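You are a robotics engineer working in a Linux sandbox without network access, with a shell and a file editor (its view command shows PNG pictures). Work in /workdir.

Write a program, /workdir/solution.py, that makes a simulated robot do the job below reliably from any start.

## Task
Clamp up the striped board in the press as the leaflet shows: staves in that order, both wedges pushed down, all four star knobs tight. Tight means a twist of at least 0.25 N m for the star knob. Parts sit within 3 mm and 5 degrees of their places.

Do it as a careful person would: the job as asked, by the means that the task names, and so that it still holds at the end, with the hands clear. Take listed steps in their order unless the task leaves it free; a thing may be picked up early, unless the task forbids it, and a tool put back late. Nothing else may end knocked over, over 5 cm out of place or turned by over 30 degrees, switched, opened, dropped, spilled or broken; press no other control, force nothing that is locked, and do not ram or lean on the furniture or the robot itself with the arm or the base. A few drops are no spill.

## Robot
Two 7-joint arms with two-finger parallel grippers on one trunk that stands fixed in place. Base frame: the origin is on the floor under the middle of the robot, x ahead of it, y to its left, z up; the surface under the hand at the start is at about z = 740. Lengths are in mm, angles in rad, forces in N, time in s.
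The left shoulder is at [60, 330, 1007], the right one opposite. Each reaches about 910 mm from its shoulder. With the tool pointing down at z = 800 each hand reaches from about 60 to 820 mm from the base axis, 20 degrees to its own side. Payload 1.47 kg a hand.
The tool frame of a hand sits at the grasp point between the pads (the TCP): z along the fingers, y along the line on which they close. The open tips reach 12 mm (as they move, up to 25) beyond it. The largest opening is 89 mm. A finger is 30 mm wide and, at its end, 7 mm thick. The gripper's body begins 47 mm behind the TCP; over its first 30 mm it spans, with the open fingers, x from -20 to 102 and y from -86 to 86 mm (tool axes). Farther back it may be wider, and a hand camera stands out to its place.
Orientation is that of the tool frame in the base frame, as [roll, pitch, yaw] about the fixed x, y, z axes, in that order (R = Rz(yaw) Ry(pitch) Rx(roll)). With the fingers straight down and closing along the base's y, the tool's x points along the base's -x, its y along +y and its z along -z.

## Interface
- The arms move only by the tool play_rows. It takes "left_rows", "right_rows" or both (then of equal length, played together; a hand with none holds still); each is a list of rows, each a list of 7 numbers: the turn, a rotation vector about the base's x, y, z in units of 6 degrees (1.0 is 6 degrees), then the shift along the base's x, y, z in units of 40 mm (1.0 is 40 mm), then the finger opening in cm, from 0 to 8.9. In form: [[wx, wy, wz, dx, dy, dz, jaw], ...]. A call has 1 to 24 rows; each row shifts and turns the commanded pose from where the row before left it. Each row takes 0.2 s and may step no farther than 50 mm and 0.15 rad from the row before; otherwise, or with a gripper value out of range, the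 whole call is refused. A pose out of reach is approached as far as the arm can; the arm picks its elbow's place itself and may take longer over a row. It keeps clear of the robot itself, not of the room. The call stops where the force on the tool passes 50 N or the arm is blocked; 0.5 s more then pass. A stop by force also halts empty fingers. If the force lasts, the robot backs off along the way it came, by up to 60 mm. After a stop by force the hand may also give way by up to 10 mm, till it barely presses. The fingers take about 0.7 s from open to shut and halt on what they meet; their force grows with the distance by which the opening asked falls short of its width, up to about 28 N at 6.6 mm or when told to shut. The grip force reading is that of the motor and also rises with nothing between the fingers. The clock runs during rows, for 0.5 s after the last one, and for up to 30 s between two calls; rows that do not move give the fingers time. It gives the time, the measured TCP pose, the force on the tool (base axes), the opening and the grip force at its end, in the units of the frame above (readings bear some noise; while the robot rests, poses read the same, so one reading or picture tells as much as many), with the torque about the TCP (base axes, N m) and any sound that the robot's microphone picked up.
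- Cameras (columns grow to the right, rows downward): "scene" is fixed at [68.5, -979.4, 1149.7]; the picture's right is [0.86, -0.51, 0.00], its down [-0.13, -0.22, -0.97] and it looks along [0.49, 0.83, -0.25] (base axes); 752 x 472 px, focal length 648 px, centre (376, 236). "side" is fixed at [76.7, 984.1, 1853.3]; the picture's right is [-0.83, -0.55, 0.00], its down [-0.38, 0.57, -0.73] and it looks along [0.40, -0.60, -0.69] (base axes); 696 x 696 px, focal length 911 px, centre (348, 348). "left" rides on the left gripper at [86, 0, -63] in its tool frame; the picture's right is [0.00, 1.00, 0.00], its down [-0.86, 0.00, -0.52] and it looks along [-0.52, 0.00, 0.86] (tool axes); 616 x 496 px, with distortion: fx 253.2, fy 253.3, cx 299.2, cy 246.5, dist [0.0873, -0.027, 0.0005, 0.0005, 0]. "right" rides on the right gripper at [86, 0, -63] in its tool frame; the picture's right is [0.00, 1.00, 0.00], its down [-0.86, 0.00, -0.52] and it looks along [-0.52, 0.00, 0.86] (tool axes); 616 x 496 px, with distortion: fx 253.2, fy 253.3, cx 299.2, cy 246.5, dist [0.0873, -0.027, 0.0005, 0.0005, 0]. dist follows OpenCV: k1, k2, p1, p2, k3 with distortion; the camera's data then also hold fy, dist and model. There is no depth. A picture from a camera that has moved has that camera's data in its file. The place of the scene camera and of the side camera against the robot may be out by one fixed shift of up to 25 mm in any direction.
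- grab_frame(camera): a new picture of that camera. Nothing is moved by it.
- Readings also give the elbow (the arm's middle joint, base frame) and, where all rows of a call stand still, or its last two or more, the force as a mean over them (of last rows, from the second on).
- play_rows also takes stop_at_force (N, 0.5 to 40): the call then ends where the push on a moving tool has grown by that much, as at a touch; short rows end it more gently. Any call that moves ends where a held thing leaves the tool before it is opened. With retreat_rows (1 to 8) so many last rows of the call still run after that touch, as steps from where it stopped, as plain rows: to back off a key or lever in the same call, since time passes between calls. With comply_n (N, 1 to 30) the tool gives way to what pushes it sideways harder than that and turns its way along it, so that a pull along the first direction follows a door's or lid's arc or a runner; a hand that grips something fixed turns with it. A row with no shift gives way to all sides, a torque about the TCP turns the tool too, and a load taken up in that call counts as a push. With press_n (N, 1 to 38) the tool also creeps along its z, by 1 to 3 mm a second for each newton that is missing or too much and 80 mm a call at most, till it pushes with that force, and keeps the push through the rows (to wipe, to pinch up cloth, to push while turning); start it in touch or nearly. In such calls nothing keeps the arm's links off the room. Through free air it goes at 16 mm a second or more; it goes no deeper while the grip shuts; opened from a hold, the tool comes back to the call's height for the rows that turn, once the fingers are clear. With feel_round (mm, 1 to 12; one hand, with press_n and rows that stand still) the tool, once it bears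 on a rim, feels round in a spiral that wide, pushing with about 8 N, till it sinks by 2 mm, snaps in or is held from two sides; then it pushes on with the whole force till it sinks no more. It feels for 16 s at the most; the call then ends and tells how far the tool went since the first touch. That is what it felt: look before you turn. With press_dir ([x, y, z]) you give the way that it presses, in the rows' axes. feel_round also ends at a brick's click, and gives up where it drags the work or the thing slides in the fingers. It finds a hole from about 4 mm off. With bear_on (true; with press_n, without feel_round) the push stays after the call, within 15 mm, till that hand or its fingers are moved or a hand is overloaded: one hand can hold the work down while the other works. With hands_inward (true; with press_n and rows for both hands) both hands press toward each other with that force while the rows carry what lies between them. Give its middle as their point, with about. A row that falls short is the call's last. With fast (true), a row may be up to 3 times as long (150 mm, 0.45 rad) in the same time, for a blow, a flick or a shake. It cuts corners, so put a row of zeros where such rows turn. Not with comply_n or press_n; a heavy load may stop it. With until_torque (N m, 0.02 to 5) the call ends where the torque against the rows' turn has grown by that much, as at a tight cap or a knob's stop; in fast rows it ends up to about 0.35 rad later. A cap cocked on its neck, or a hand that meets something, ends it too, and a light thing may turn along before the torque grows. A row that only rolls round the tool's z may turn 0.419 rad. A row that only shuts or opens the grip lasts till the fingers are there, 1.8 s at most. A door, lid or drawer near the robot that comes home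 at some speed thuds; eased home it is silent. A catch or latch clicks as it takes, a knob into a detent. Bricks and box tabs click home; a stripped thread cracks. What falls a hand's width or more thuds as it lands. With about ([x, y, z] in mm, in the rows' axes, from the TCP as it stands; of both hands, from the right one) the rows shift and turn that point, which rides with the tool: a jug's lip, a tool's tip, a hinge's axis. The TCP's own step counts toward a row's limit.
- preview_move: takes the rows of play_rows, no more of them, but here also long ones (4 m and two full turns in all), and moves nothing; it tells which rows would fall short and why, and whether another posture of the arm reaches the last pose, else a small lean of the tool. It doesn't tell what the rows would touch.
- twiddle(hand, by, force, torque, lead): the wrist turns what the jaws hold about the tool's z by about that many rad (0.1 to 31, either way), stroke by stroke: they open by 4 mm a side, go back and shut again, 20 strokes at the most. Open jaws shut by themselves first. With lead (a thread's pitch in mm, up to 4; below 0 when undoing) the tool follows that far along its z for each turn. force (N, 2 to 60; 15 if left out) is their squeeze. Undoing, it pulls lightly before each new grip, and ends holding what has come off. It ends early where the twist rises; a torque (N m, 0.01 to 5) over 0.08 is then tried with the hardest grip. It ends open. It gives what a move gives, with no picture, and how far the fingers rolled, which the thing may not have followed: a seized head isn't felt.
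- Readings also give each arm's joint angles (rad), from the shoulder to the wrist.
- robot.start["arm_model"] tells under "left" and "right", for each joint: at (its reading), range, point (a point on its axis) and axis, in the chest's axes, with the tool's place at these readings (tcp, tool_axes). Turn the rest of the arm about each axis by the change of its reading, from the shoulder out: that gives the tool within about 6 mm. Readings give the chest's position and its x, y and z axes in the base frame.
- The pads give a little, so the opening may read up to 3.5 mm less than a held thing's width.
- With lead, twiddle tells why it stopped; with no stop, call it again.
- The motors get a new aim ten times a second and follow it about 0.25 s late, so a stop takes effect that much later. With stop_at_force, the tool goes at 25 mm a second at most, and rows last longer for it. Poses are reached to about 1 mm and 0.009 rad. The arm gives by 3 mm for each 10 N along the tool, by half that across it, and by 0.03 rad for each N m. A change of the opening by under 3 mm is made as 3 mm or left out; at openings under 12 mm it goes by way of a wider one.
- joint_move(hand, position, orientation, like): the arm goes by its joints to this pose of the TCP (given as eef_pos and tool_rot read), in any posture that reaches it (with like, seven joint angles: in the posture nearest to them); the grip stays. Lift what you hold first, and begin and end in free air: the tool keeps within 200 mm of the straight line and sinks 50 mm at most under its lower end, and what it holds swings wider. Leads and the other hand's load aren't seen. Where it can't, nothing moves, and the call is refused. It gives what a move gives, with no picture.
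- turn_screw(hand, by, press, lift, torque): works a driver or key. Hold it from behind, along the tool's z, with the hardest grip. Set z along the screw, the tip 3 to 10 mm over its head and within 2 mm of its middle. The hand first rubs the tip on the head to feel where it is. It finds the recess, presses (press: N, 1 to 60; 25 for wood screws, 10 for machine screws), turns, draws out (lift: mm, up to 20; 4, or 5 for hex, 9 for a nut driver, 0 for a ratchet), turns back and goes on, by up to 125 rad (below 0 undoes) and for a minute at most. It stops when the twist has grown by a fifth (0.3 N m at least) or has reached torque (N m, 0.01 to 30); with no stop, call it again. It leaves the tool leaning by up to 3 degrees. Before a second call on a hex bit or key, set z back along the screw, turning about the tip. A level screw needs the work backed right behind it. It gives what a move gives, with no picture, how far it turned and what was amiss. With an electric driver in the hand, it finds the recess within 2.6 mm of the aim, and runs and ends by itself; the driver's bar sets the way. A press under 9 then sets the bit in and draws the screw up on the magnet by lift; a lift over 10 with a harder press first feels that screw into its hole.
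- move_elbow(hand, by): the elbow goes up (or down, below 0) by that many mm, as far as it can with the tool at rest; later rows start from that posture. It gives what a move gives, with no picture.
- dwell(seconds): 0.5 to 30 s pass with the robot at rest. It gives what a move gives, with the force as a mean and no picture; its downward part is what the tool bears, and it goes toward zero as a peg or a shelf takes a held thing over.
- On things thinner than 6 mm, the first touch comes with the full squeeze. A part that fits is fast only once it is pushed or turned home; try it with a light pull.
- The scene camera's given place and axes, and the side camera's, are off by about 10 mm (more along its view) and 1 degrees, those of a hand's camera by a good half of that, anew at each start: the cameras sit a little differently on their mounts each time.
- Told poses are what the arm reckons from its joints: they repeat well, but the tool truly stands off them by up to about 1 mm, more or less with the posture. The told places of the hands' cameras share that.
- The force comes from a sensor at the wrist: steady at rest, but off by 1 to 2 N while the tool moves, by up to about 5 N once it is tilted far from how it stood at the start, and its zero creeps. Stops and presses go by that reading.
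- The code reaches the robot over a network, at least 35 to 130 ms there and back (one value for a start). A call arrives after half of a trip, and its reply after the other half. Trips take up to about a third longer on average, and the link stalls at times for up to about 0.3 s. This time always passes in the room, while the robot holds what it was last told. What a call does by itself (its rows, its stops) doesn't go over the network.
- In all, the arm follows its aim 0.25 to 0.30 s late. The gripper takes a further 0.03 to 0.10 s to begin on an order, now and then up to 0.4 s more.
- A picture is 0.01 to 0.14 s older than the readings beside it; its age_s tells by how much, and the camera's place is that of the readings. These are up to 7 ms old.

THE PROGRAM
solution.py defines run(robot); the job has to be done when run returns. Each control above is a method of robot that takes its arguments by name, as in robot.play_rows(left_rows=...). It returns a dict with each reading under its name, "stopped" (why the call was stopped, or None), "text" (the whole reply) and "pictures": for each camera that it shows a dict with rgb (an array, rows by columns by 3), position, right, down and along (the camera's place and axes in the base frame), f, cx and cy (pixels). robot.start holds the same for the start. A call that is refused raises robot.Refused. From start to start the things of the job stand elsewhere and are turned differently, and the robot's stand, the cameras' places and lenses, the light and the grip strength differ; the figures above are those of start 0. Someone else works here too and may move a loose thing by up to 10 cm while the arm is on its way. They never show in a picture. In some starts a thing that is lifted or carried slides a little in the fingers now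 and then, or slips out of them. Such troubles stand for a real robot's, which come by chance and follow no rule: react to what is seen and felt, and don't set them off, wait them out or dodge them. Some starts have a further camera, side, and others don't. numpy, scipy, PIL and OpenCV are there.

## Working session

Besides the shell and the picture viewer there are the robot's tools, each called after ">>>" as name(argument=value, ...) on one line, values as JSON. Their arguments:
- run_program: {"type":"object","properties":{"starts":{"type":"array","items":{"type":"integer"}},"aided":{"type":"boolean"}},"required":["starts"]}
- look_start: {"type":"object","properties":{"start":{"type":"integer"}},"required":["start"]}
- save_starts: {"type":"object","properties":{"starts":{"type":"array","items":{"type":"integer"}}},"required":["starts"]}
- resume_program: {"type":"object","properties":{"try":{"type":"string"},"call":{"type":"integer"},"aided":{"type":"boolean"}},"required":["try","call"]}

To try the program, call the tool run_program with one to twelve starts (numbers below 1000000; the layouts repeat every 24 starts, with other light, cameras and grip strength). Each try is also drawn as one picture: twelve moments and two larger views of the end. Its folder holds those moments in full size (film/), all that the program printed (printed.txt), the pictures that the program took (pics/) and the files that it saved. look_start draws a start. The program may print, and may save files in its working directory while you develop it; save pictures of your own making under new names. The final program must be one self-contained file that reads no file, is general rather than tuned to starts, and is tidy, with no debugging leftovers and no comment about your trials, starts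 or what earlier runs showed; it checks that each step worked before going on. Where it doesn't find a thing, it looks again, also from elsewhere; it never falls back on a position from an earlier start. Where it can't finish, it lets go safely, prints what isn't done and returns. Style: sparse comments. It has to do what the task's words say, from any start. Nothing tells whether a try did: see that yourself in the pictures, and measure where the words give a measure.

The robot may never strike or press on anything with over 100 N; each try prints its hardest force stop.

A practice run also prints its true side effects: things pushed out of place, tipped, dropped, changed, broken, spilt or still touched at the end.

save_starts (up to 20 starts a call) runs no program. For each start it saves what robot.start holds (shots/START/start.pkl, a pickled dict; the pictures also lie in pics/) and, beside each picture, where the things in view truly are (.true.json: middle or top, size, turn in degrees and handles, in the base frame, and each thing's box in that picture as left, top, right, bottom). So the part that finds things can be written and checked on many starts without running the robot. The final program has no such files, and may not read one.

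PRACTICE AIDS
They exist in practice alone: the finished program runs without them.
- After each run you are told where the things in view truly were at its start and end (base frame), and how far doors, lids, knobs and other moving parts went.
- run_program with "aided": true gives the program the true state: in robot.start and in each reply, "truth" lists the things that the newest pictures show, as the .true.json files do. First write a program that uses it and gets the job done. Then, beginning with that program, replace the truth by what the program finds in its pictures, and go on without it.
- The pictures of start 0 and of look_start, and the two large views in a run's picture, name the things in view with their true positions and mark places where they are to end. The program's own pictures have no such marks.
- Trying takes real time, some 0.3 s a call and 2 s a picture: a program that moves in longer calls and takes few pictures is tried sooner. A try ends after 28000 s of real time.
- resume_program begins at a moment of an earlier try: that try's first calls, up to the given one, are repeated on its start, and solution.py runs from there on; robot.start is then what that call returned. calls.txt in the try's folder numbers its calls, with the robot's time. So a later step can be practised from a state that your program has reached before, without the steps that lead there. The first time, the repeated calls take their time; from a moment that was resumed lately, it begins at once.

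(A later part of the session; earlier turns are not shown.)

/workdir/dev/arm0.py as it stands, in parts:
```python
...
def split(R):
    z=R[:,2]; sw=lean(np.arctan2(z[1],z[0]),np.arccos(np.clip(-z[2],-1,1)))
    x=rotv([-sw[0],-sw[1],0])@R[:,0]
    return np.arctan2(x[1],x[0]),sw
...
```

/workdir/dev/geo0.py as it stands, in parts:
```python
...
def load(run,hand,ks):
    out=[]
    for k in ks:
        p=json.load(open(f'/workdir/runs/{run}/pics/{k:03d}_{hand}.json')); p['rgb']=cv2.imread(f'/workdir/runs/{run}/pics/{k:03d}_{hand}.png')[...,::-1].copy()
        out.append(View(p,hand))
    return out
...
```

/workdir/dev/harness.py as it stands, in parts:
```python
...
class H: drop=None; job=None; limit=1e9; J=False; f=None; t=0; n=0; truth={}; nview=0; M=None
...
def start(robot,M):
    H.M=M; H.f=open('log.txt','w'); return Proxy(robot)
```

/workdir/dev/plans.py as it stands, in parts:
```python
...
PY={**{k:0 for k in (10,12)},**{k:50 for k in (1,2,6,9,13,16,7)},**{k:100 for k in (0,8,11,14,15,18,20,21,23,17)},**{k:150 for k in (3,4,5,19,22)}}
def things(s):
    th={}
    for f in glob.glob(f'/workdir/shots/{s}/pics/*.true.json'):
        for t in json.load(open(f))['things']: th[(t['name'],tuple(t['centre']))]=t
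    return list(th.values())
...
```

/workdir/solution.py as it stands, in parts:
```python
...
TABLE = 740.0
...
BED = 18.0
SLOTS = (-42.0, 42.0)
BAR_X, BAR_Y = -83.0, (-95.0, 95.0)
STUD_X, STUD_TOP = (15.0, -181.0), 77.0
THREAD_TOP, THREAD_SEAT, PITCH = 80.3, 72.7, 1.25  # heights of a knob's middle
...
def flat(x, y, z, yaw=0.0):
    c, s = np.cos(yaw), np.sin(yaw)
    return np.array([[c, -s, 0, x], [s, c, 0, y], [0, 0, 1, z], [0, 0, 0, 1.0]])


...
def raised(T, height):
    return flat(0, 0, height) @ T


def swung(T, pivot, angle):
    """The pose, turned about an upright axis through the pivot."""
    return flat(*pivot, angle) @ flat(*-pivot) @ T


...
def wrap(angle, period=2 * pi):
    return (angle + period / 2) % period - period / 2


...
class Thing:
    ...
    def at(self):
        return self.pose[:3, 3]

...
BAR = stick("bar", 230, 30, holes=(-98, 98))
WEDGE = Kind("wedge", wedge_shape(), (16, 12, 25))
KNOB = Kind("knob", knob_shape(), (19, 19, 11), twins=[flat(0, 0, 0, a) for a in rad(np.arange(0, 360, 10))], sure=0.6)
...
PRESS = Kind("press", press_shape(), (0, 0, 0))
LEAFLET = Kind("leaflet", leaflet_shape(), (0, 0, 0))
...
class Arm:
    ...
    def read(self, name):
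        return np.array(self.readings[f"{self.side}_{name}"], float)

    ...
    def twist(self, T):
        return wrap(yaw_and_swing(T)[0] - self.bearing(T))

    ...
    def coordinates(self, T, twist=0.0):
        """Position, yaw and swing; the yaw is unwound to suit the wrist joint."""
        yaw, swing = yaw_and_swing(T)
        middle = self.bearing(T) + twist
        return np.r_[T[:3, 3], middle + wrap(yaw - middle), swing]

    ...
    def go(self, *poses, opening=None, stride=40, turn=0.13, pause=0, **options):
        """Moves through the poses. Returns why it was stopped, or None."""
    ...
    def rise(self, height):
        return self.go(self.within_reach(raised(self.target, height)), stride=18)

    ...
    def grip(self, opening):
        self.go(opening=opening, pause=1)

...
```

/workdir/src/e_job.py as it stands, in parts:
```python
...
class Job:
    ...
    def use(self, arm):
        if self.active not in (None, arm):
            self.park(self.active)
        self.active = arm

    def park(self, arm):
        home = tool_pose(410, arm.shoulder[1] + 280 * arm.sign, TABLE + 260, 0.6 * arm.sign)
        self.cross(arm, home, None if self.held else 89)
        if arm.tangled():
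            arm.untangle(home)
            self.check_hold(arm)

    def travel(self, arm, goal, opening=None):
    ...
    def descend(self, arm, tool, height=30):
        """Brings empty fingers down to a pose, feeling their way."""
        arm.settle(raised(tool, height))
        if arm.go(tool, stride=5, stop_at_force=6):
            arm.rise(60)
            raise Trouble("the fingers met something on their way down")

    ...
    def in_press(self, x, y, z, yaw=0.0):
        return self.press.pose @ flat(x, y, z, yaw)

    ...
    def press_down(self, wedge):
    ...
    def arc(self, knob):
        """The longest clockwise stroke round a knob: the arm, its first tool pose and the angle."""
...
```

>>> run_program(starts=[300,301,302,303,304,305,306,307,308,309,310,311])

```text
start 300: the program ran to its end; ended at 1395 s after 906 calls; force stops 0; side effects: none; picture: runs/025_start300/film.png
truly, at the start (base frame, mm): walnut stave middle [622.0, 154.0, 751.0], turned 2.0 degrees; ash stave middle [838.0, 355.0, 751.0], turned 17.0 degrees; padauk stave middle [357.0, 313.0, 751.0], turned 174.0 degrees; walnut stave middle [665.0, 324.0, 751.0], turned -86.0 degrees; padauk stave middle [380.0, 117.0, 751.0], turned -103.0 degrees; ash stave middle [608.0, 315.0, 751.0], turned -91.0 degrees; walnut stave middle [411.0, -408.0, 751.0], turned -84.0 degrees; yellow wedge middle [465.0, -126.0, 765.0], turned -45.0 degrees; blue clamping bar middle [637.0, -195.0, 751.0], turned -84.0 degrees; yellow wedge middle [352.0, -104.0, 765.0], turned 47.0 degrees; blue clamping bar middle [698.0, -275.0, 751.0], turned -97.0 degrees; star knob middle [732.0, -373.0, 771.0], turned -76.0 degrees; star knob middle [750.0, -440.0, 771.0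], turned -76.0 degrees; star knob middle [800.0, -355.0, 771.0], turned -76.0 degrees; star knob middle [818.0, -423.0, 771.0], turned -76.0 degrees; knob holder middle [729.0, -410.0, 755.0], turned -76.0 degrees
truly, at the end (base frame, mm): walnut stave middle [593.0, 0.0, 769.0], turned -90.0 degrees; ash stave middle [617.0, -1.0, 769.0], turned -90.0 degrees; padauk stave middle [640.0, -2.0, 769.0], turned 90.0 degrees; walnut stave middle [721.0, -1.0, 769.0], turned -90.0 degrees; padauk stave middle [674.0, -1.0, 769.0], turned 90.0 degrees; ash stave middle [697.0, 0.0, 769.0], turned 90.0 degrees; walnut stave middle [657.0, 1.0, 769.0], turned -90.0 degrees; yellow wedge middle [568.0, -41.0, 784.0], turned -90.0 degrees; blue clamping bar middle [647.0, 95.0, 791.0], turned -90.0 degrees; yellow wedge middle [568.0, 42.0, 785.0], turned -90.0 degrees; blue clamping bar middle [647.0, -95.0, 791.0], turned -90.0 degrees; star knob middle [549.0, -95.0, 813.0], turned 21.0 degrees; star knob middle [549.0, 95.0, 813.0], turned -48.0 degrees; star knob middle [745.0, -95.0, 813.0], turned -63.0 degrees; star knob middle [745.0, 95.0, 813.0], turned -77.0 degrees; cell cover middle [440.0, -910.0, 751.0], turned -90.0 degrees
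The board is clamped up.

start 301: the program ran to its end; ended at 1346 s after 840 calls; force stops 0; side effects: none; picture: runs/025_start301/film.png
truly, at the start (base frame, mm): walnut stave middle [704.0, 338.0, 751.0], turned -85.0 degrees; ash stave middle [821.0, 435.0, 751.0], turned -94.0 degrees; padauk stave middle [524.0, 433.0, 751.0], turned -93.0 degrees; walnut stave middle [658.0, 350.0, 751.0], turned -90.0 degrees; padauk stave middle [428.0, 280.0, 751.0], turned 72.0 degrees; ash stave middle [593.0, 388.0, 751.0], turned -102.0 degrees; walnut stave middle [351.0, -165.0, 751.0], turned 142.0 degrees; yellow wedge middle [581.0, -129.0, 765.0], turned -110.0 degrees; blue clamping bar middle [850.0, -305.0, 751.0], turned -2.0 degrees; yellow wedge middle [635.0, -395.0, 765.0], turned -98.0 degrees; blue clamping bar middle [692.0, -190.0, 751.0], turned -85.0 degrees; star knob middle [663.0, -264.0, 771.0], turned -88.0 degrees; star knob middle [665.0, -334.0, 771.0], turned -88.0 degrees; star knob middle [733.0, -262.0, 771.0], turned -88.0 degrees; star knob middle [735.0, -332.0, 771.0], turned -88.0 degrees; cell cover middle [440.0, -860.0, 751.0], turned -90.0 degrees
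truly, at the end (base frame, mm): walnut stave middle [721.0, 49.0, 769.0], turned 90.0 degrees; ash stave middle [617.0, 50.0, 769.0], turned 90.0 degrees; padauk stave middle [674.0, 49.0, 769.0], turned 90.0 degrees; walnut stave middle [657.0, 49.0, 769.0], turned -90.0 degrees; padauk stave middle [640.0, 50.0, 769.0], turned 90.0 degrees; ash stave middle [697.0, 49.0, 769.0], turned -90.0 degrees; walnut stave middle [593.0, 51.0, 769.0], turned 90.0 degrees; yellow wedge middle [568.0, 93.0, 784.0], turned -90.0 degrees; blue clamping bar middle [648.0, 145.0, 791.0], turned 90.0 degrees; yellow wedge middle [568.0, 8.0, 784.0], turned -90.0 degrees; blue clamping bar middle [648.0, -45.0, 791.0], turned -90.0 degrees; star knob middle [745.0, 145.0, 813.0], turned -67.0 degrees; star knob middle [549.0, 145.0, 813.0], turned 27.0 degrees; star knob middle [745.0, -45.0, 813.0], turned -44.0 degrees; star knob middle [549.0, -45.0, 813.0], turned 43.0 degrees; cell cover middle [440.0, -860.0, 751.0], turned -90.0 degrees
lay stave 3 (padauk): the padauk slipped out
The board is clamped up.

start 302: the program ran to its end; ended at 1530 s after 955 calls; force stops 0; side effects: none; picture: runs/025_start302/film.png
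truly, at the start (base frame, mm): walnut stave middle [756.0, 400.0, 751.0], turned -90.0 degrees; ash stave middle [878.0, 486.0, 751.0], turned 42.0 degrees; padauk stave middle [731.0, 263.0, 751.0], turned 1.0 degrees; walnut stave middle [660.0, 532.0, 751.0], turned 83.0 degrees; padauk stave middle [560.0, 403.0, 751.0], turned -109.0 degrees; ash stave middle [447.0, 382.0, 751.0], turned -70.0 degrees; walnut stave middle [428.0, -67.0, 751.0], turned -17.0 degrees; yellow wedge middle [896.0, -258.0, 765.0], turned 115.0 degrees; blue clamping bar middle [497.0, 133.0, 751.0], turned 155.0 degrees; yellow wedge middle [715.0, -106.0, 765.0], turned 15.0 degrees; blue clamping bar middle [732.0, -416.0, 751.0], turned -68.0 degrees; star knob middle [646.0, -217.0, 771.0], turned -75.0 degrees; star knob middle [664.0, -285.0, 771.0], turned -75.0 degrees; star knob middle [713.0, -199.0, 771.0], turned -75.0 degrees; star knob middle [732.0, -266.0, 771.0], turned -75.0 degrees; cell cover middle [490.0, -810.0, 751.0], turned -90.0 degrees
truly, at the end (base frame, mm): walnut stave middle [707.0, 99.0, 769.0], turned 90.0 degrees; ash stave middle [667.0, 100.0, 769.0], turned -90.0 degrees; padauk stave middle [690.0, 99.0, 769.0], turned 90.0 degrees; walnut stave middle [771.0, 99.0, 769.0], turned 90.0 degrees; padauk stave middle [724.0, 100.0, 769.0], turned -90.0 degrees; ash stave middle [747.0, 100.0, 769.0], turned -90.0 degrees; walnut stave middle [643.0, 100.0, 769.0], turned -90.0 degrees; yellow wedge middle [618.0, 142.0, 784.0], turned -90.0 degrees; blue clamping bar middle [698.0, 195.0, 791.0], turned -90.0 degrees; yellow wedge middle [618.0, 58.0, 784.0], turned -90.0 degrees; blue clamping bar middle [698.0, 6.0, 791.0], turned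 -90.0 degrees; star knob middle [795.0, 195.0, 813.0], turned -44.0 degrees; star knob middle [599.0, 195.0, 813.0], turned -113.0 degrees; star knob middle [795.0, 5.0, 813.0], turned -78.0 degrees; star knob middle [599.0, 5.0, 813.0], turned 24.0 degrees; cell cover middle [490.0, -810.0, 751.0], turned -90.0 degrees
set a wedge: the wedge slipped out
The board is clamped up.

start 303: the program ran to its end; ended at 1479 s after 917 calls; force stops 0; side effects: none; picture: runs/025_start303/film.png
truly, at the start (base frame, mm): walnut stave middle [706.0, 400.0, 751.0], turned -90.0 degrees; ash stave middle [752.0, 380.0, 751.0], turned -88.0 degrees; padauk stave middle [814.0, 381.0, 751.0], turned -90.0 degrees; walnut stave middle [657.0, 416.0, 751.0], turned 89.0 degrees; padauk stave middle [387.0, 424.0, 751.0], turned -23.0 degrees; ash stave middle [603.0, 405.0, 751.0], turned -89.0 degrees; walnut stave middle [489.0, -228.0, 751.0], turned -86.0 degrees; yellow wedge middle [776.0, -80.0, 765.0], turned -74.0 degrees; blue clamping bar middle [426.0, -144.0, 751.0], turned 172.0 degrees; yellow wedge middle [841.0, -369.0, 765.0], turned 155.0 degrees; blue clamping bar middle [650.0, -136.0, 751.0], turned -89.0 degrees; star knob middle [680.0, -229.0, 771.0], turned -90.0 degrees; star knob middle [680.0, -299.0, 771.0], turned -90.0 degrees; star knob middle [750.0, -228.0, 771.0], turned -90.0 degrees; star knob middle [750.0, -298.0, 771.0], turned -90.0 degrees; cell cover middle [440.0, -810.0, 751.0], turned -90.0 degrees
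truly, at the end (base frame, mm): walnut stave middle [657.0, 99.0, 769.0], turned -90.0 degrees; ash stave middle [617.0, 99.0, 769.0], turned 90.0 degrees; padauk stave middle [640.0, 100.0, 769.0], turned -90.0 degrees; walnut stave middle [721.0, 100.0, 769.0], turned 90.0 degrees; padauk stave middle [674.0, 100.0, 769.0], turned -90.0 degrees; ash stave middle [697.0, 100.0, 769.0], turned -90.0 degrees; walnut stave middle [593.0, 99.0, 769.0], turned 90.0 degrees; yellow wedge middle [568.0, 59.0, 784.0], turned -90.0 degrees; blue clamping bar middle [648.0, 195.0, 791.0], turned -90.0 degrees; yellow wedge middle [568.0, 142.0, 784.0], turned -90.0 degrees; blue clamping bar middle [648.0, 6.0, 791.0], turned -90.0 degrees; star knob middle [745.0, 195.0, 813.0], turned -32.0 degrees; star knob middle [549.0, 195.0, 813.0], turned 52.0 degrees; star knob middle [745.0, 5.0, 813.0], turned -65.0 degrees; star knob middle [549.0, 5.0, 813.0], turned 82.0 degrees; cell cover middle [440.0, -810.0, 751.0], turned -90.0 degrees
The board is clamped up.

start 304: the program ran to its end; ended at 1525 s after 901 calls; force stops 0; side effects: none; picture: runs/025_start304/film.png
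truly, at the start (base frame, mm): walnut stave middle [706.0, 350.0, 751.0], turned -90.0 degrees; ash stave middle [780.0, 284.0, 751.0], turned 105.0 degrees; padauk stave middle [525.0, 314.0, 751.0], turned -102.0 degrees; walnut stave middle [660.0, 356.0, 751.0], turned 93.0 degrees; padauk stave middle [426.0, 338.0, 751.0], turned -102.0 degrees; ash stave middle [604.0, 350.0, 751.0], turned -90.0 degrees; walnut stave middle [618.0, -485.0, 751.0], turned 5.0 degrees; yellow wedge middle [812.0, -168.0, 765.0], turned 168.0 degrees; blue clamping bar middle [432.0, -46.0, 751.0], turned 156.0 degrees; yellow wedge middle [511.0, -297.0, 765.0], turned -46.0 degrees; blue clamping bar middle [630.0, -189.0, 751.0], turned -104.0 degrees; star knob middle [709.0, -289.0, 771.0], turned -90.0 degrees; star knob middle [709.0, -359.0, 771.0], turned -90.0 degrees; star knob middle [779.0, -289.0, 771.0], turned -90.0 degrees; star knob middle [779.0, -359.0, 771.0], turned -90.0 degrees
truly, at the end (base frame, mm): walnut stave middle [657.0, 50.0, 769.0], turned -90.0 degrees; ash stave middle [617.0, 50.0, 769.0], turned 90.0 degrees; padauk stave middle [674.0, 49.0, 769.0], turned 90.0 degrees; walnut stave middle [721.0, 49.0, 769.0], turned 90.0 degrees; padauk stave middle [640.0, 50.0, 769.0], turned -90.0 degrees; ash stave middle [697.0, 50.0, 769.0], turned -90.0 degrees; walnut stave middle [593.0, 51.0, 769.0], turned 90.0 degrees; yellow wedge middle [568.0, 92.0, 784.0], turned -90.0 degrees; blue clamping bar middle [647.0, 145.0, 791.0], turned -90.0 degrees; yellow wedge middle [568.0, 9.0, 784.0], turned -90.0 degrees; blue clamping bar middle [648.0, -45.0, 791.0], turned -90.0 degrees; star knob middle [549.0, -45.0, 813.0], turned -43.0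 degrees; star knob middle [549.0, 145.0, 813.0], turned 131.0 degrees; star knob middle [745.0, -45.0, 813.0], turned -56.0 degrees; star knob middle [745.0, 145.0, 813.0], turned -68.0 degrees; cell cover middle [440.0, -860.0, 751.0], turned -90.0 degrees
lay stave 7 (walnut): the walnut cannot be reached
The board is clamped up.

start 305: the program ran to its end; ended at 1419 s after 870 calls; force stops 0; side effects: none; picture: runs/025_start305/film.png
truly, at the start (base frame, mm): walnut stave middle [693.0, 441.0, 751.0], turned -89.0 degrees; ash stave middle [843.0, 421.0, 751.0], turned -59.0 degrees; padauk stave middle [430.0, 203.0, 751.0], turned 177.0 degrees; walnut stave middle [409.0, 412.0, 751.0], turned -166.0 degrees; padauk stave middle [392.0, 298.0, 751.0], turned -17.0 degrees; ash stave middle [635.0, 373.0, 751.0], turned -95.0 degrees; walnut stave middle [384.0, -159.0, 751.0], turned 87.0 degrees; yellow wedge middle [392.0, 25.0, 765.0], turned -69.0 degrees; blue clamping bar middle [710.0, -108.0, 751.0], turned -85.0 degrees; yellow wedge middle [483.0, -27.0, 765.0], turned -146.0 degrees; blue clamping bar middle [748.0, -456.0, 751.0], turned 69.0 degrees; star knob middle [724.0, -260.0, 771.0], turned -104.0 degrees; star knob middle [707.0, -328.0, 771.0], turned -104.0 degrees; star knob middle [791.0, -277.0, 771.0], turned -104.0 degrees; star knob middle [774.0, -345.0, 771.0], turned -104.0 degrees; cell cover middle [440.0, -860.0, 751.0], turned -90.0 degrees
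truly, at the end (base frame, mm): walnut stave middle [721.0, 50.0, 769.0], turned 90.0 degrees; ash stave middle [617.0, 50.0, 769.0], turned 90.0 degrees; padauk stave middle [674.0, 49.0, 769.0], turned 90.0 degrees; walnut stave middle [657.0, 50.0, 769.0], turned -90.0 degrees; padauk stave middle [640.0, 49.0, 769.0], turned -90.0 degrees; ash stave middle [697.0, 50.0, 769.0], turned -90.0 degrees; walnut stave middle [593.0, 49.0, 769.0], turned 90.0 degrees; yellow wedge middle [568.0, 91.0, 785.0], turned -90.0 degrees; blue clamping bar middle [647.0, 145.0, 791.0], turned -90.0 degrees; yellow wedge middle [568.0, 7.0, 785.0], turned -90.0 degrees; blue clamping bar middle [646.0, -45.0, 791.0], turned 90.0 degrees; star knob middle [549.0, -45.0, 813.0], turned 2.0 degrees; star knob middle [549.0, 145.0, 813.0], turned 76.0 degrees; star knob middle [745.0, -45.0, 813.0], turned -129.0 degrees; star knob middle [745.0, 145.0, 813.0], turned -107.0 degrees; cell cover middle [440.0, -860.0, 751.0], turned -90.0 degrees
The board is clamped up.

start 306: the program ran to its end; ended at 1451 s after 891 calls; force stops 0; side effects: none; picture: runs/025_start306/film.png
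truly, at the start (base frame, mm): walnut stave middle [703.0, 387.0, 751.0], turned -95.0 degrees; ash stave middle [761.0, 430.0, 751.0], turned -87.0 degrees; padauk stave middle [493.0, 444.0, 751.0], turned -100.0 degrees; walnut stave middle [637.0, 384.0, 751.0], turned -84.0 degrees; padauk stave middle [382.0, 184.0, 751.0], turned 82.0 degrees; ash stave middle [569.0, 436.0, 751.0], turned -95.0 degrees; walnut stave middle [537.0, -406.0, 751.0], turned -6.0 degrees; yellow wedge middle [850.0, -281.0, 765.0], turned 65.0 degrees; blue clamping bar middle [407.0, -11.0, 751.0], turned 63.0 degrees; yellow wedge middle [879.0, -206.0, 765.0], turned 3.0 degrees; blue clamping bar middle [720.0, -105.0, 751.0], turned -75.0 degrees; star knob middle [658.0, -224.0, 771.0], turned -95.0 degrees; star knob middle [652.0, -294.0, 771.0], turned -95.0 degrees; star knob middle [728.0, -231.0, 771.0], turned -95.0 degrees; star knob middle [721.0, -300.0, 771.0], turned -95.0 degrees; cell cover middle [440.0, -810.0, 751.0], turned -90.0 degrees
truly, at the end (base frame, mm): walnut stave middle [721.0, 99.0, 769.0], turned -90.0 degrees; ash stave middle [617.0, 99.0, 769.0], turned 90.0 degrees; padauk stave middle [674.0, 99.0, 769.0], turned -90.0 degrees; walnut stave middle [657.0, 100.0, 769.0], turned -90.0 degrees; padauk stave middle [640.0, 99.0, 769.0], turned 90.0 degrees; ash stave middle [697.0, 100.0, 769.0], turned -90.0 degrees; walnut stave middle [593.0, 101.0, 769.0], turned 90.0 degrees; yellow wedge middle [568.0, 59.0, 784.0], turned -90.0 degrees; blue clamping bar middle [648.0, 195.0, 791.0], turned 90.0 degrees; yellow wedge middle [568.0, 142.0, 784.0], turned -90.0 degrees; blue clamping bar middle [647.0, 5.0, 791.0], turned -90.0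 degrees; star knob middle [549.0, 195.0, 813.0], turned -104.0 degrees; star knob middle [745.0, 195.0, 813.0], turned 140.0 degrees; star knob middle [549.0, 5.0, 813.0], turned 18.0 degrees; star knob middle [745.0, 5.0, 813.0], turned -82.0 degrees; cell cover middle [440.0, -810.0, 751.0], turned -90.0 degrees
The board is clamped up.

start 307: the program ran to its end; ended at 1314 s after 838 calls; force stops 0; side effects: none; picture: runs/025_start307/film.png
truly, at the start (base frame, mm): walnut stave middle [767.0, 448.0, 751.0], turned -110.0 degrees; ash stave middle [878.0, 474.0, 751.0], turned -95.0 degrees; padauk stave middle [384.0, 437.0, 751.0], turned -79.0 degrees; walnut stave middle [668.0, 495.0, 751.0], turned -93.0 degrees; padauk stave middle [518.0, 509.0, 751.0], turned 81.0 degrees; ash stave middle [601.0, 454.0, 751.0], turned -89.0 degrees; walnut stave middle [481.0, -191.0, 751.0], turned 90.0 degrees; yellow wedge middle [623.0, -375.0, 765.0], turned -89.0 degrees; blue clamping bar middle [625.0, -36.0, 751.0], turned -87.0 degrees; yellow wedge middle [368.0, -114.0, 765.0], turned 74.0 degrees; blue clamping bar middle [685.0, -110.0, 751.0], turned -96.0 degrees; star knob middle [677.0, -194.0, 771.0], turned -88.0 degrees; star knob middle [679.0, -264.0, 771.0], turned -88.0 degrees; star knob middle [747.0, -192.0, 771.0], turned -88.0 degrees; star knob middle [749.0, -262.0, 771.0], turned -88.0 degrees; knob holder middle [666.0, -230.0, 755.0], turned -88.0 degrees
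truly, at the end (base frame, mm): walnut stave middle [657.0, 150.0, 769.0], turned -90.0 degrees; ash stave middle [617.0, 149.0, 769.0], turned 90.0 degrees; padauk stave middle [640.0, 150.0, 769.0], turned -90.0 degrees; walnut stave middle [721.0, 149.0, 769.0], turned -90.0 degrees; padauk stave middle [674.0, 149.0, 769.0], turned 90.0 degrees; ash stave middle [697.0, 149.0, 769.0], turned -90.0 degrees; walnut stave middle [593.0, 150.0, 769.0], turned 90.0 degrees; yellow wedge middle [568.0, 109.0, 785.0], turned -90.0 degrees; blue clamping bar middle [647.0, 55.0, 791.0], turned -90.0 degrees; yellow wedge middle [568.0, 192.0, 784.0], turned -90.0 degrees; blue clamping bar middle [647.0, 245.0, 791.0], turned -90.0 degrees; star knob middle [745.0, 245.0, 813.0], turned -26.0 degrees; star knob middle [549.0, 245.0, 813.0], turned -99.0 degrees; star knob middle [745.0, 55.0, 813.0], turned -72.0 degrees; star knob middle [549.0, 55.0, 813.0], turned -95.0 degrees; cell cover middle [440.0, -760.0, 751.0], turned -90.0 degrees
The board is clamped up.

start 308: the program ran to its end; ended at 1378 s after 853 calls; force stops 0; side effects: none; picture: runs/025_start308/film.png
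truly, at the start (base frame, mm): walnut stave middle [388.0, 143.0, 751.0], turned 83.0 degrees; ash stave middle [815.0, 466.0, 751.0], turned 118.0 degrees; padauk stave middle [548.0, 408.0, 751.0], turned -89.0 degrees; walnut stave middle [671.0, 371.0, 751.0], turned -85.0 degrees; padauk stave middle [467.0, 532.0, 751.0], turned -75.0 degrees; ash stave middle [600.0, 421.0, 751.0], turned -84.0 degrees; walnut stave middle [409.0, -274.0, 751.0], turned 82.0 degrees; yellow wedge middle [916.0, -241.0, 765.0], turned -81.0 degrees; blue clamping bar middle [661.0, -81.0, 751.0], turned 93.0 degrees; yellow wedge middle [558.0, -145.0, 765.0], turned 42.0 degrees; blue clamping bar middle [719.0, -183.0, 751.0], turned -91.0 degrees; star knob middle [679.0, -282.0, 771.0], turned -107.0 degrees; star knob middle [659.0, -349.0, 771.0], turned -107.0 degrees; star knob middle [746.0, -302.0, 771.0], turned -107.0 degrees; star knob middle [726.0, -369.0, 771.0], turned -107.0 degrees; knob holder middle [657.0, -312.0, 755.0], turned -107.0 degrees
truly, at the end (base frame, mm): walnut stave middle [657.0, 99.0, 769.0], turned 90.0 degrees; ash stave middle [617.0, 99.0, 769.0], turned 90.0 degrees; padauk stave middle [674.0, 99.0, 769.0], turned -90.0 degrees; walnut stave middle [721.0, 99.0, 769.0], turned -90.0 degrees; padauk stave middle [640.0, 99.0, 769.0], turned -90.0 degrees; ash stave middle [697.0, 99.0, 769.0], turned -90.0 degrees; walnut stave middle [593.0, 101.0, 769.0], turned 90.0 degrees; yellow wedge middle [568.0, 143.0, 784.0], turned -90.0 degrees; blue clamping bar middle [647.0, 195.0, 791.0], turned 90.0 degrees; yellow wedge middle [568.0, 59.0, 784.0], turned -90.0 degrees; blue clamping bar middle [648.0, 6.0, 791.0], turned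 -90.0 degrees; star knob middle [549.0, 195.0, 813.0], turned -112.0 degrees; star knob middle [745.0, 195.0, 813.0], turned 64.0 degrees; star knob middle [549.0, 5.0, 813.0], turned 66.0 degrees; star knob middle [745.0, 5.0, 813.0], turned -176.0 degrees; cell cover middle [440.0, -810.0, 751.0], turned -90.0 degrees
The board is clamped up.

start 309: the program ran to its end; ended at 1284 s after 836 calls; force stops 0; side effects: none; picture: runs/025_start309/film.png
truly, at the start (base frame, mm): walnut stave middle [701.0, 372.0, 751.0], turned -90.0 degrees; ash stave middle [758.0, 385.0, 751.0], turned -84.0 degrees; padauk stave middle [503.0, 525.0, 751.0], turned -64.0 degrees; walnut stave middle [658.0, 398.0, 751.0], turned -90.0 degrees; padauk stave middle [456.0, 305.0, 751.0], turned -157.0 degrees; ash stave middle [604.0, 403.0, 751.0], turned -94.0 degrees; walnut stave middle [459.0, -15.0, 751.0], turned -87.0 degrees; yellow wedge middle [462.0, -168.0, 765.0], turned -142.0 degrees; blue clamping bar middle [604.0, -76.0, 751.0], turned 76.0 degrees; yellow wedge middle [376.0, -49.0, 765.0], turned -172.0 degrees; blue clamping bar middle [662.0, -158.0, 751.0], turned -90.0 degrees; star knob middle [797.0, -250.0, 771.0], turned -104.0 degrees; star knob middle [780.0, -318.0, 771.0], turned -104.0 degrees; star knob middle [865.0, -267.0, 771.0], turned -104.0 degrees; star knob middle [848.0, -335.0, 771.0], turned -104.0 degrees; knob holder middle [776.0, -281.0, 755.0], turned -104.0 degrees
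truly, at the end (base frame, mm): walnut stave middle [721.0, 99.0, 769.0], turned -90.0 degrees; ash stave middle [697.0, 100.0, 769.0], turned -90.0 degrees; padauk stave middle [674.0, 100.0, 769.0], turned -90.0 degrees; walnut stave middle [657.0, 99.0, 769.0], turned -90.0 degrees; padauk stave middle [640.0, 98.0, 769.0], turned -90.0 degrees; ash stave middle [617.0, 99.0, 769.0], turned 90.0 degrees; walnut stave middle [593.0, 100.0, 769.0], turned 90.0 degrees; yellow wedge middle [568.0, 58.0, 784.0], turned -90.0 degrees; blue clamping bar middle [648.0, 5.0, 791.0], turned 90.0 degrees; yellow wedge middle [568.0, 142.0, 784.0], turned -90.0 degrees; blue clamping bar middle [647.0, 195.0, 791.0], turned -90.0 degrees; star knob middle [745.0, 5.0, 813.0], turned -153.0 degrees; star knob middle [549.0, 5.0, 813.0], turned 47.0 degrees; star knob middle [745.0, 195.0, 813.0], turned -36.0 degrees; star knob middle [549.0, 195.0, 813.0], turned -24.0 degrees; cell cover middle [440.0, -810.0, 751.0], turned -90.0 degrees
The board is clamped up.

start 310: the program ran to its end; ended at 1268 s after 796 calls; force stops 0; side effects: none; picture: runs/025_start310/film.png
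truly, at the start (base frame, mm): walnut stave middle [620.0, 417.0, 751.0], turned 87.0 degrees; ash stave middle [838.0, 502.0, 751.0], turned 16.0 degrees; padauk stave middle [563.0, 433.0, 751.0], turned 92.0 degrees; walnut stave middle [678.0, 455.0, 751.0], turned -80.0 degrees; padauk stave middle [472.0, 458.0, 751.0], turned -81.0 degrees; ash stave middle [385.0, 258.0, 751.0], turned -92.0 degrees; walnut stave middle [498.0, -143.0, 751.0], turned -87.0 degrees; yellow wedge middle [421.0, -118.0, 765.0], turned -67.0 degrees; blue clamping bar middle [670.0, -32.0, 751.0], turned -89.0 degrees; yellow wedge middle [733.0, -363.0, 765.0], turned -99.0 degrees; blue clamping bar middle [689.0, -86.0, 751.0], turned -93.0 degrees; star knob middle [675.0, -162.0, 771.0], turned -90.0 degrees; star knob middle [675.0, -232.0, 771.0], turned -90.0 degrees; star knob middle [745.0, -163.0, 771.0], turned -90.0 degrees; star knob middle [745.0, -233.0, 771.0], turned -90.0 degrees; knob holder middle [663.0, -197.0, 755.0], turned -90.0 degrees
truly, at the end (base frame, mm): walnut stave middle [657.0, 150.0, 769.0], turned 90.0 degrees; ash stave middle [697.0, 149.0, 769.0], turned 90.0 degrees; padauk stave middle [674.0, 150.0, 769.0], turned 90.0 degrees; walnut stave middle [721.0, 149.0, 769.0], turned -90.0 degrees; padauk stave middle [640.0, 149.0, 769.0], turned -90.0 degrees; ash stave middle [617.0, 149.0, 769.0], turned -90.0 degrees; walnut stave middle [593.0, 149.0, 769.0], turned 90.0 degrees; yellow wedge middle [568.0, 191.0, 784.0], turned -90.0 degrees; blue clamping bar middle [647.0, 245.0, 791.0], turned -90.0 degrees; yellow wedge middle [568.0, 108.0, 784.0], turned -90.0 degrees; blue clamping bar middle [648.0, 56.0, 791.0],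 turned -90.0 degrees; star knob middle [549.0, 245.0, 813.0], turned 42.0 degrees; star knob middle [745.0, 245.0, 813.0], turned -49.0 degrees; star knob middle [745.0, 55.0, 813.0], turned -125.0 degrees; star knob middle [549.0, 55.0, 813.0], turned 118.0 degrees; cell cover middle [440.0, -760.0, 751.0], turned -90.0 degrees
The board is clamped up.

start 311: the program ran to its end; ended at 1428 s after 929 calls; force stops 0; side effects: none; picture: runs/025_start311/film.png
truly, at the start (base frame, mm): walnut stave middle [728.0, 346.0, 751.0], turned 96.0 degrees; ash stave middle [838.0, 470.0, 751.0], turned -104.0 degrees; padauk stave middle [482.0, 296.0, 751.0], turned 77.0 degrees; walnut stave middle [665.0, 374.0, 751.0], turned -91.0 degrees; padauk stave middle [610.0, 438.0, 751.0], turned -94.0 degrees; ash stave middle [399.0, 267.0, 751.0], turned 95.0 degrees; walnut stave middle [364.0, -12.0, 751.0], turned 131.0 degrees; yellow wedge middle [482.0, -1.0, 765.0], turned 178.0 degrees; blue clamping bar middle [658.0, -86.0, 751.0], turned -80.0 degrees; yellow wedge middle [455.0, -178.0, 765.0], turned -147.0 degrees; blue clamping bar middle [670.0, -154.0, 751.0], turned -90.0 degrees; star knob middle [800.0, -280.0, 771.0], turned -118.0 degrees; star knob middle [767.0, -342.0, 771.0], turned -118.0 degrees; star knob middle [862.0, -313.0, 771.0], turned -118.0 degrees; star knob middle [829.0, -374.0, 771.0], turned -118.0 degrees
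truly, at the end (base frame, mm): walnut stave middle [721.0, 100.0, 769.0], turned 90.0 degrees; ash stave middle [617.0, 99.0, 769.0], turned -90.0 degrees; padauk stave middle [640.0, 99.0, 769.0], turned 90.0 degrees; walnut stave middle [657.0, 100.0, 769.0], turned 90.0 degrees; padauk stave middle [674.0, 99.0, 769.0], turned -90.0 degrees; ash stave middle [697.0, 100.0, 769.0], turned 90.0 degrees; walnut stave middle [593.0, 99.0, 769.0], turned -90.0 degrees; yellow wedge middle [568.0, 57.0, 785.0], turned -90.0 degrees; blue clamping bar middle [648.0, 195.0, 791.0], turned -90.0 degrees; yellow wedge middle [568.0, 141.0, 785.0], turned -90.0 degrees; blue clamping bar middle [648.0, 5.0, 791.0], turned -90.0 degrees; star knob middle [549.0, 195.0, 813.0], turned -103.0 degrees; star knob middle [549.0, 5.0, 813.0], turned -50.0 degrees; star knob middle [745.0, 195.0, 813.0], turned -36.0 degrees; star knob middle [745.0, 5.0, 813.0], turned -99.0 degrees; cell cover middle [440.0, -810.0, 751.0], turned -90.0 degrees
The board is clamped up.
```

View /workdir/runs/025_start304/film.png

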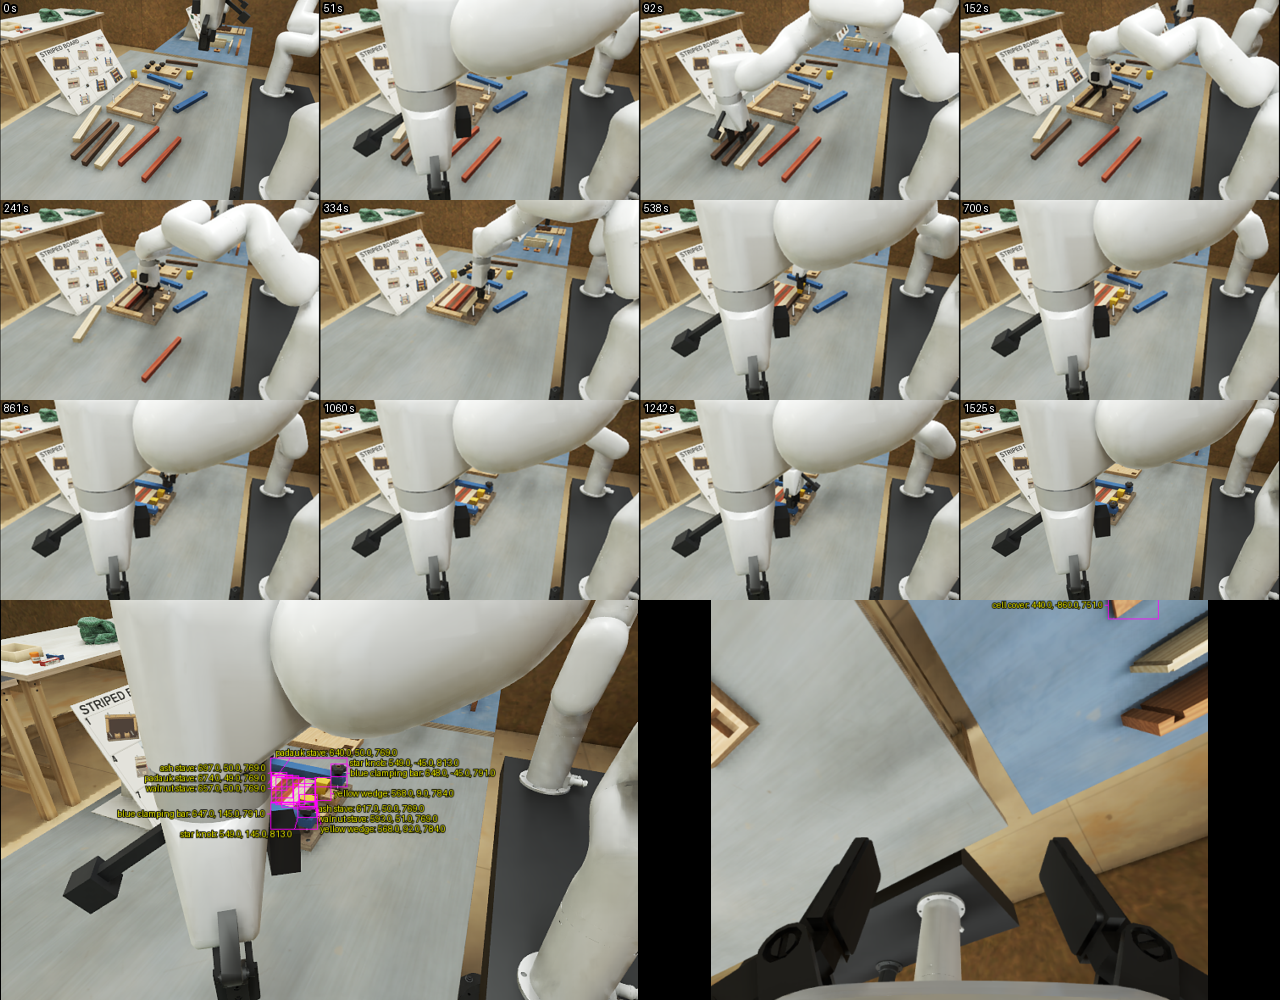

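```bash
cd /workdir; ls runs/025_start304 runs/025_start304/film; ls runs/025_start304/pics | head -5; ls runs/025_start304/pics | wc -l; tail -12 runs/025_start304/calls.txt | cut -c1-250; cat runs/025_start304/printed.txt; grep -h "STEP 25" runs/024_*/log.txt
```

```text
runs/025_start304:
calls.txt
film
film.png
pics
printed.txt
solution.py

runs/025_start304/film:
00_0s.png
01_51s.png
02_92s.png
03_152s.png
04_241s.png
05_334s.png
06_538s.png
07_700s.png
08_861s.png
09_1060s.png
10_1242s.png
11_1525s.png
000_left.json
000_left.png
000_right.json
000_right.png
000_scene.json
168
890 1507.9 s play_rows
891 1508.9 s play_rows
892 1510.6 s play_rows
893 1511.5 s play_rows
894 1512.4 s play_rows
895 1513.2 s play_rows
896 1514.1 s play_rows
897 1515.1 s play_rows
898 1516.0 s play_rows
899 1518.5 s play_rows
900 1519.9 s play_rows
901 1525.2 s play_rows
lay stave 7 (walnut): the walnut cannot be reached
The board is clamped up.
 952 1730.5 STEP 25 clear the hands
 889 1582.7 STEP 25 clear the hands
 902 1600.0 STEP 25 clear the hands
 812 1527.0 STEP 25 clear the hands
1024 1853.7 STEP 25 clear the hands
 941 1583.7 STEP 25 clear the hands
 817 1429.4 STEP 25 clear the hands
 973 1732.8 STEP 25 clear the hands
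1005 1812.5 STEP 25 clear the hands
 938 1648.5 STEP 25 clear the hands
```

```bash
cd /workdir; cat > dev/probe_tight.py <<'E'
import sys; sys.path[:0]=['/workdir/src','/workdir/dev']
from harness import *
import e_job as M
from e_job import *
import plans
def run(robot):
    N=int(os.getcwd().split('start')[-1].split('_')[0])%24
    s0=pickle.load(open('/workdir/shots/0/start.pkl','rb'))
    p=start(robot,M); p.start={**s0,**robot.start}
    job=H.job=M.Job(p); px=780 if N==14 else 730; py=plans.PY[N]
    job.press=Thing(PRESS,flat(px,py,TABLE)); job.things=[job.press,Thing(LEAFLET,flat(px+85,py,TABLE))]
    for y in BAR_Y: job.things.append(Thing(BAR,job.in_press(BAR_X,y,BED+33)))
    wedges=[Thing(WEDGE,job.in_press(-162,s,44)) for s in SLOTS]; job.things+=wedges
    knobs=[Thing(KNOB,job.in_press(x,y,THREAD_SEAT)) for y in BAR_Y for x in STUD_X[::-1]]; job.things+=knobs
    for knob in knobs:
        arm,tool,span=job.arc(knob); job.use(arm); job.travel(arm,raised(tool,40),50); job.descend(arm,tool)
        zero,yaw=arm.read('wrist_torque')[2],arm.coordinates(arm.pose,arm.twist(arm.pose))[3]; arm.grip(0); out=[]
        for i in range(14):
            arm.go(swung(arm.target,knob.at,-0.02),pause=1)
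            t=arm.read('wrist_torque')[2]-zero
            out.append('%.1f:%.2f'%(np.degrees(wrap(yaw-arm.coordinates(arm.pose)[3])),t))
            if t>0.4: break
        print(knob.at[:2],'deg:Nm',*out); arm.grip(50); arm.rise(45)
    for w in wedges: job.press_down(w)
    job.park(job.active)
E
cp dev/probe_tight.py solution.py
```

```text
(no output)
```

>>> resume_program(try="025_start304", call=901)

```text
start 304: the program ran to its end; ended at 1638 s after 58 calls; force stops 0; side effects: none; picture: runs/026_start304/film.png
truly, at the start (base frame, mm): walnut stave middle [706.0, 350.0, 751.0], turned -90.0 degrees; ash stave middle [780.0, 284.0, 751.0], turned 105.0 degrees; padauk stave middle [525.0, 314.0, 751.0], turned -102.0 degrees; walnut stave middle [660.0, 356.0, 751.0], turned 93.0 degrees; padauk stave middle [426.0, 338.0, 751.0], turned -102.0 degrees; ash stave middle [604.0, 350.0, 751.0], turned -90.0 degrees; walnut stave middle [618.0, -485.0, 751.0], turned 5.0 degrees; yellow wedge middle [812.0, -168.0, 765.0], turned 168.0 degrees; blue clamping bar middle [432.0, -46.0, 751.0], turned 156.0 degrees; yellow wedge middle [511.0, -297.0, 765.0], turned -46.0 degrees; blue clamping bar middle [630.0, -189.0, 751.0], turned -104.0 degrees; star knob middle [709.0, -289.0, 771.0], turned -90.0 degrees; star knob middle [709.0, -359.0, 771.0], turned -90.0 degrees; star knob middle [779.0, -289.0, 771.0], turned -90.0 degrees; star knob middle [779.0, -359.0, 771.0], turned -90.0 degrees
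truly, at the end (base frame, mm): walnut stave middle [657.0, 50.0, 769.0], turned -90.0 degrees; ash stave middle [617.0, 50.0, 769.0], turned 90.0 degrees; padauk stave middle [674.0, 49.0, 769.0], turned 90.0 degrees; walnut stave middle [721.0, 49.0, 769.0], turned 90.0 degrees; padauk stave middle [640.0, 50.0, 769.0], turned -90.0 degrees; ash stave middle [697.0, 50.0, 769.0], turned -90.0 degrees; walnut stave middle [593.0, 51.0, 769.0], turned 90.0 degrees; yellow wedge middle [568.0, 92.0, 783.0], turned -90.0 degrees; blue clamping bar middle [647.0, 145.0, 791.0], turned -90.0 degrees; yellow wedge middle [568.0, 8.0, 783.0], turned -90.0 degrees; blue clamping bar middle [648.0, -45.0, 791.0], turned -90.0 degrees; star knob middle [549.0, -45.0, 813.0], turned -44.0 degrees; star knob middle [549.0, 145.0, 813.0], turned 131.0 degrees; star knob middle [745.0, -45.0, 813.0], turned -56.0 degrees; star knob middle [745.0, 145.0, 813.0], turned -68.0 degrees; cell cover middle [440.0, -860.0, 751.0], turned -90.0 degrees
[549. -45.] deg:Nm 0.6:0.20 2.3:0.02 3.3:0.01 4.1:0.13 5.1:0.43
[745. -45.] deg:Nm 0.2:0.57
[549. 145.] deg:Nm 0.5:0.29 1.4:0.37 2.4:0.46
[745. 145.] deg:Nm 0.6:0.51
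```

```bash
cd /workdir; cp tmp/solution_v3.py solution.py; ls start0/pics start0; ls shots/0 shots/0/pics; python - <<'E'
import json,glob
for f in glob.glob('/workdir/shots/0/pics/*side.true.json')[:1]:
    t=json.load(open(f)); print(type(t)); print(json.dumps(t)[:1500])
E
grep -h -e touch -e pressed runs/026_start304/log.txt; for r in 230 232 234 235; do echo $r; grep -h -e ' touch' -e pressed runs/024_start$r/log.txt | cut -c1-70; done
```

```text
start0:
pics

start0/pics:
000_left.json
000_left.png
000_right.json
000_right.png
000_scene.json
000_scene.png
000_side.json
000_side.png
shots/0:
pics
start.pkl

shots/0/pics:
000_left.json
000_left.png
000_left.true.json
000_right.json
000_right.png
000_right.true.json
000_scene.json
000_scene.png
000_scene.true.json
000_side.json
000_side.png
000_side.true.json
<class 'dict'>
{"time_s": 0.0, "things": [{"name": "walnut stave", "centre": [709.0, 430.0, 751.0], "size": [220.0, 18.0, 22.0], "yaw": -97.0, "tilt": 0, "foot_top_z": [740.0, 762.0], "box": [143, 460, 264, 567]}, {"name": "ash stave", "centre": [863.0, 462.0, 751.0], "size": [220.0, 30.0, 22.0], "yaw": 91.0, "tilt": 0, "foot_top_z": [740.0, 762.0], "box": [53, 425, 172, 538]}, {"name": "padauk stave", "centre": [546.0, 383.0, 751.0], "size": [220.0, 16.0, 22.0], "yaw": -95.0, "tilt": 0, "foot_top_z": [740.0, 762.0], "box": [258, 565, 290, 601]}, {"name": "walnut stave", "centre": [659.0, 419.0, 751.0], "size": [220.0, 18.0, 22.0], "yaw": -89.0, "tilt": 0, "foot_top_z": [740.0, 762.0], "box": [182, 465, 288, 583]}, {"name": "padauk stave", "centre": [400.0, 230.0, 751.0], "size": [220.0, 16.0, 22.0], "yaw": 128.0, "tilt": 0, "foot_top_z": [740.0, 762.0], "box": [458, 552, 476, 585]}, {"name": "ash stave", "centre": [607.0, 395.0, 751.0], "size": [220.0, 30.0,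 22.0], "yaw": 92.0, "tilt": 0, "foot_top_z": [740.0, 762.0], "box": [220, 493, 291, 592]}, {"name": "walnut stave", "centre": [641.0, -76.0, 751.0], "size": [220.0, 18.0, 22.0], "yaw": 7.0, "tilt": 0, "foot_top_z": [740.0, 762.0], "box": [366, 310, 484, 363]}, {"name": "yellow wedge", "centre": [738.0, -370.0, 765.0], "size": [24.0, 32.0, 50.0], "yaw": 172.0, "tilt": 0, "foot_top_z": [740.0, 790.0], "box": [449, 214, 468, 243]}, {"name": "blue clamping bar", "centre": [393.0, -9.0, 751.0], "size": [30.0, 230.0, 22.0], "yaw": 59.0, "til
  48 1615.5 touch -0.10 [1.1 1.5 1.3]
  49 1619.8 pressed -1.20 [0.7 1.1 2.2]
  54 1627.5 touch -0.70 [1.4 1.2 0.9]
  55 1631.6 pressed -1.20 [0.9 1.4 2.2]
230
 340  608.8 touch 1.40 [0.1 0.2 1.2]
 341  613.3 pressed 1.30 [-1.   0.7  3. ]
 346  621.7 touch 1.70 [ 0.8 -0.2  1.4]
 347  626.9 pressed 1.40 [-0.8  0.9  2.9]
 352  635.3 touch 1.30 [0.3 0.6 1.4]
 353  639.6 pressed 1.20 [0.4 0.5 3.4]
 358  648.0 touch 1.20 [0.3 0.2 0.9]
 359  652.6 pressed 1.10 [-0.1  0.6  2.6]
232
 426  708.7 touch 1.90 [-0.1 -0.3  0. ]
 427  713.4 pressed 1.00 [ 0.  -0.2 -0.2]
 433  722.8 touch 1.40 [-0.5 -0.7  0.2]
 434  727.7 pressed 0.90 [-0.3 -0.4  0.4]
 439  736.1 touch 1.10 [-0.8 -0.6  0.5]
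 440  740.3 pressed 0.90 [-0.3 -0.7  0.6]
 445  748.3 touch 0.90 [-0.5 -0.7  0.5]
 446  752.9 pressed 0.90 [-0.6 -0.3  0.3]
234
 415  699.0 touch 1.10 [-0.1 -0.1  0.4]
 416  703.9 pressed -0.10 [ 0.  -0.3  0.2]
 423  714.6 touch 0.30 [0.  0.  0.2]
 424  719.7 pressed 0.20 [-0.3 -0.6  1.1]
 428  726.8 touch 0.10 [ 0.2 -0.1  0.5]
 429  731.2 pressed 0.00 [ 0.2 -0.4  0.5]
 434  739.5 touch 0.20 [-0.5 -0.1  0.9]
 435  744.5 pressed 0.10 [ 0.1 -0.6  1.1]
235
 338  603.3 touch 0.90 [-0.3 -0.6  0.2]
 339  608.2 pressed 0.20 [ 0.1 -0.8  0.5]
 345  626.6 touch 0.10 [0.3 0.1 0.5]
 346  630.7 pressed -0.30 [0.  0.3 1.1]
 352  639.9 touch -0.10 [0.4 0.1 0.7]
 353  643.9 pressed -0.20 [0.1 0.6 0.9]
 360  654.6 touch 0.00 [0.2 0.3 0.9]
 361  658.5 pressed -0.10 [0.2 0.3 1.2]
```

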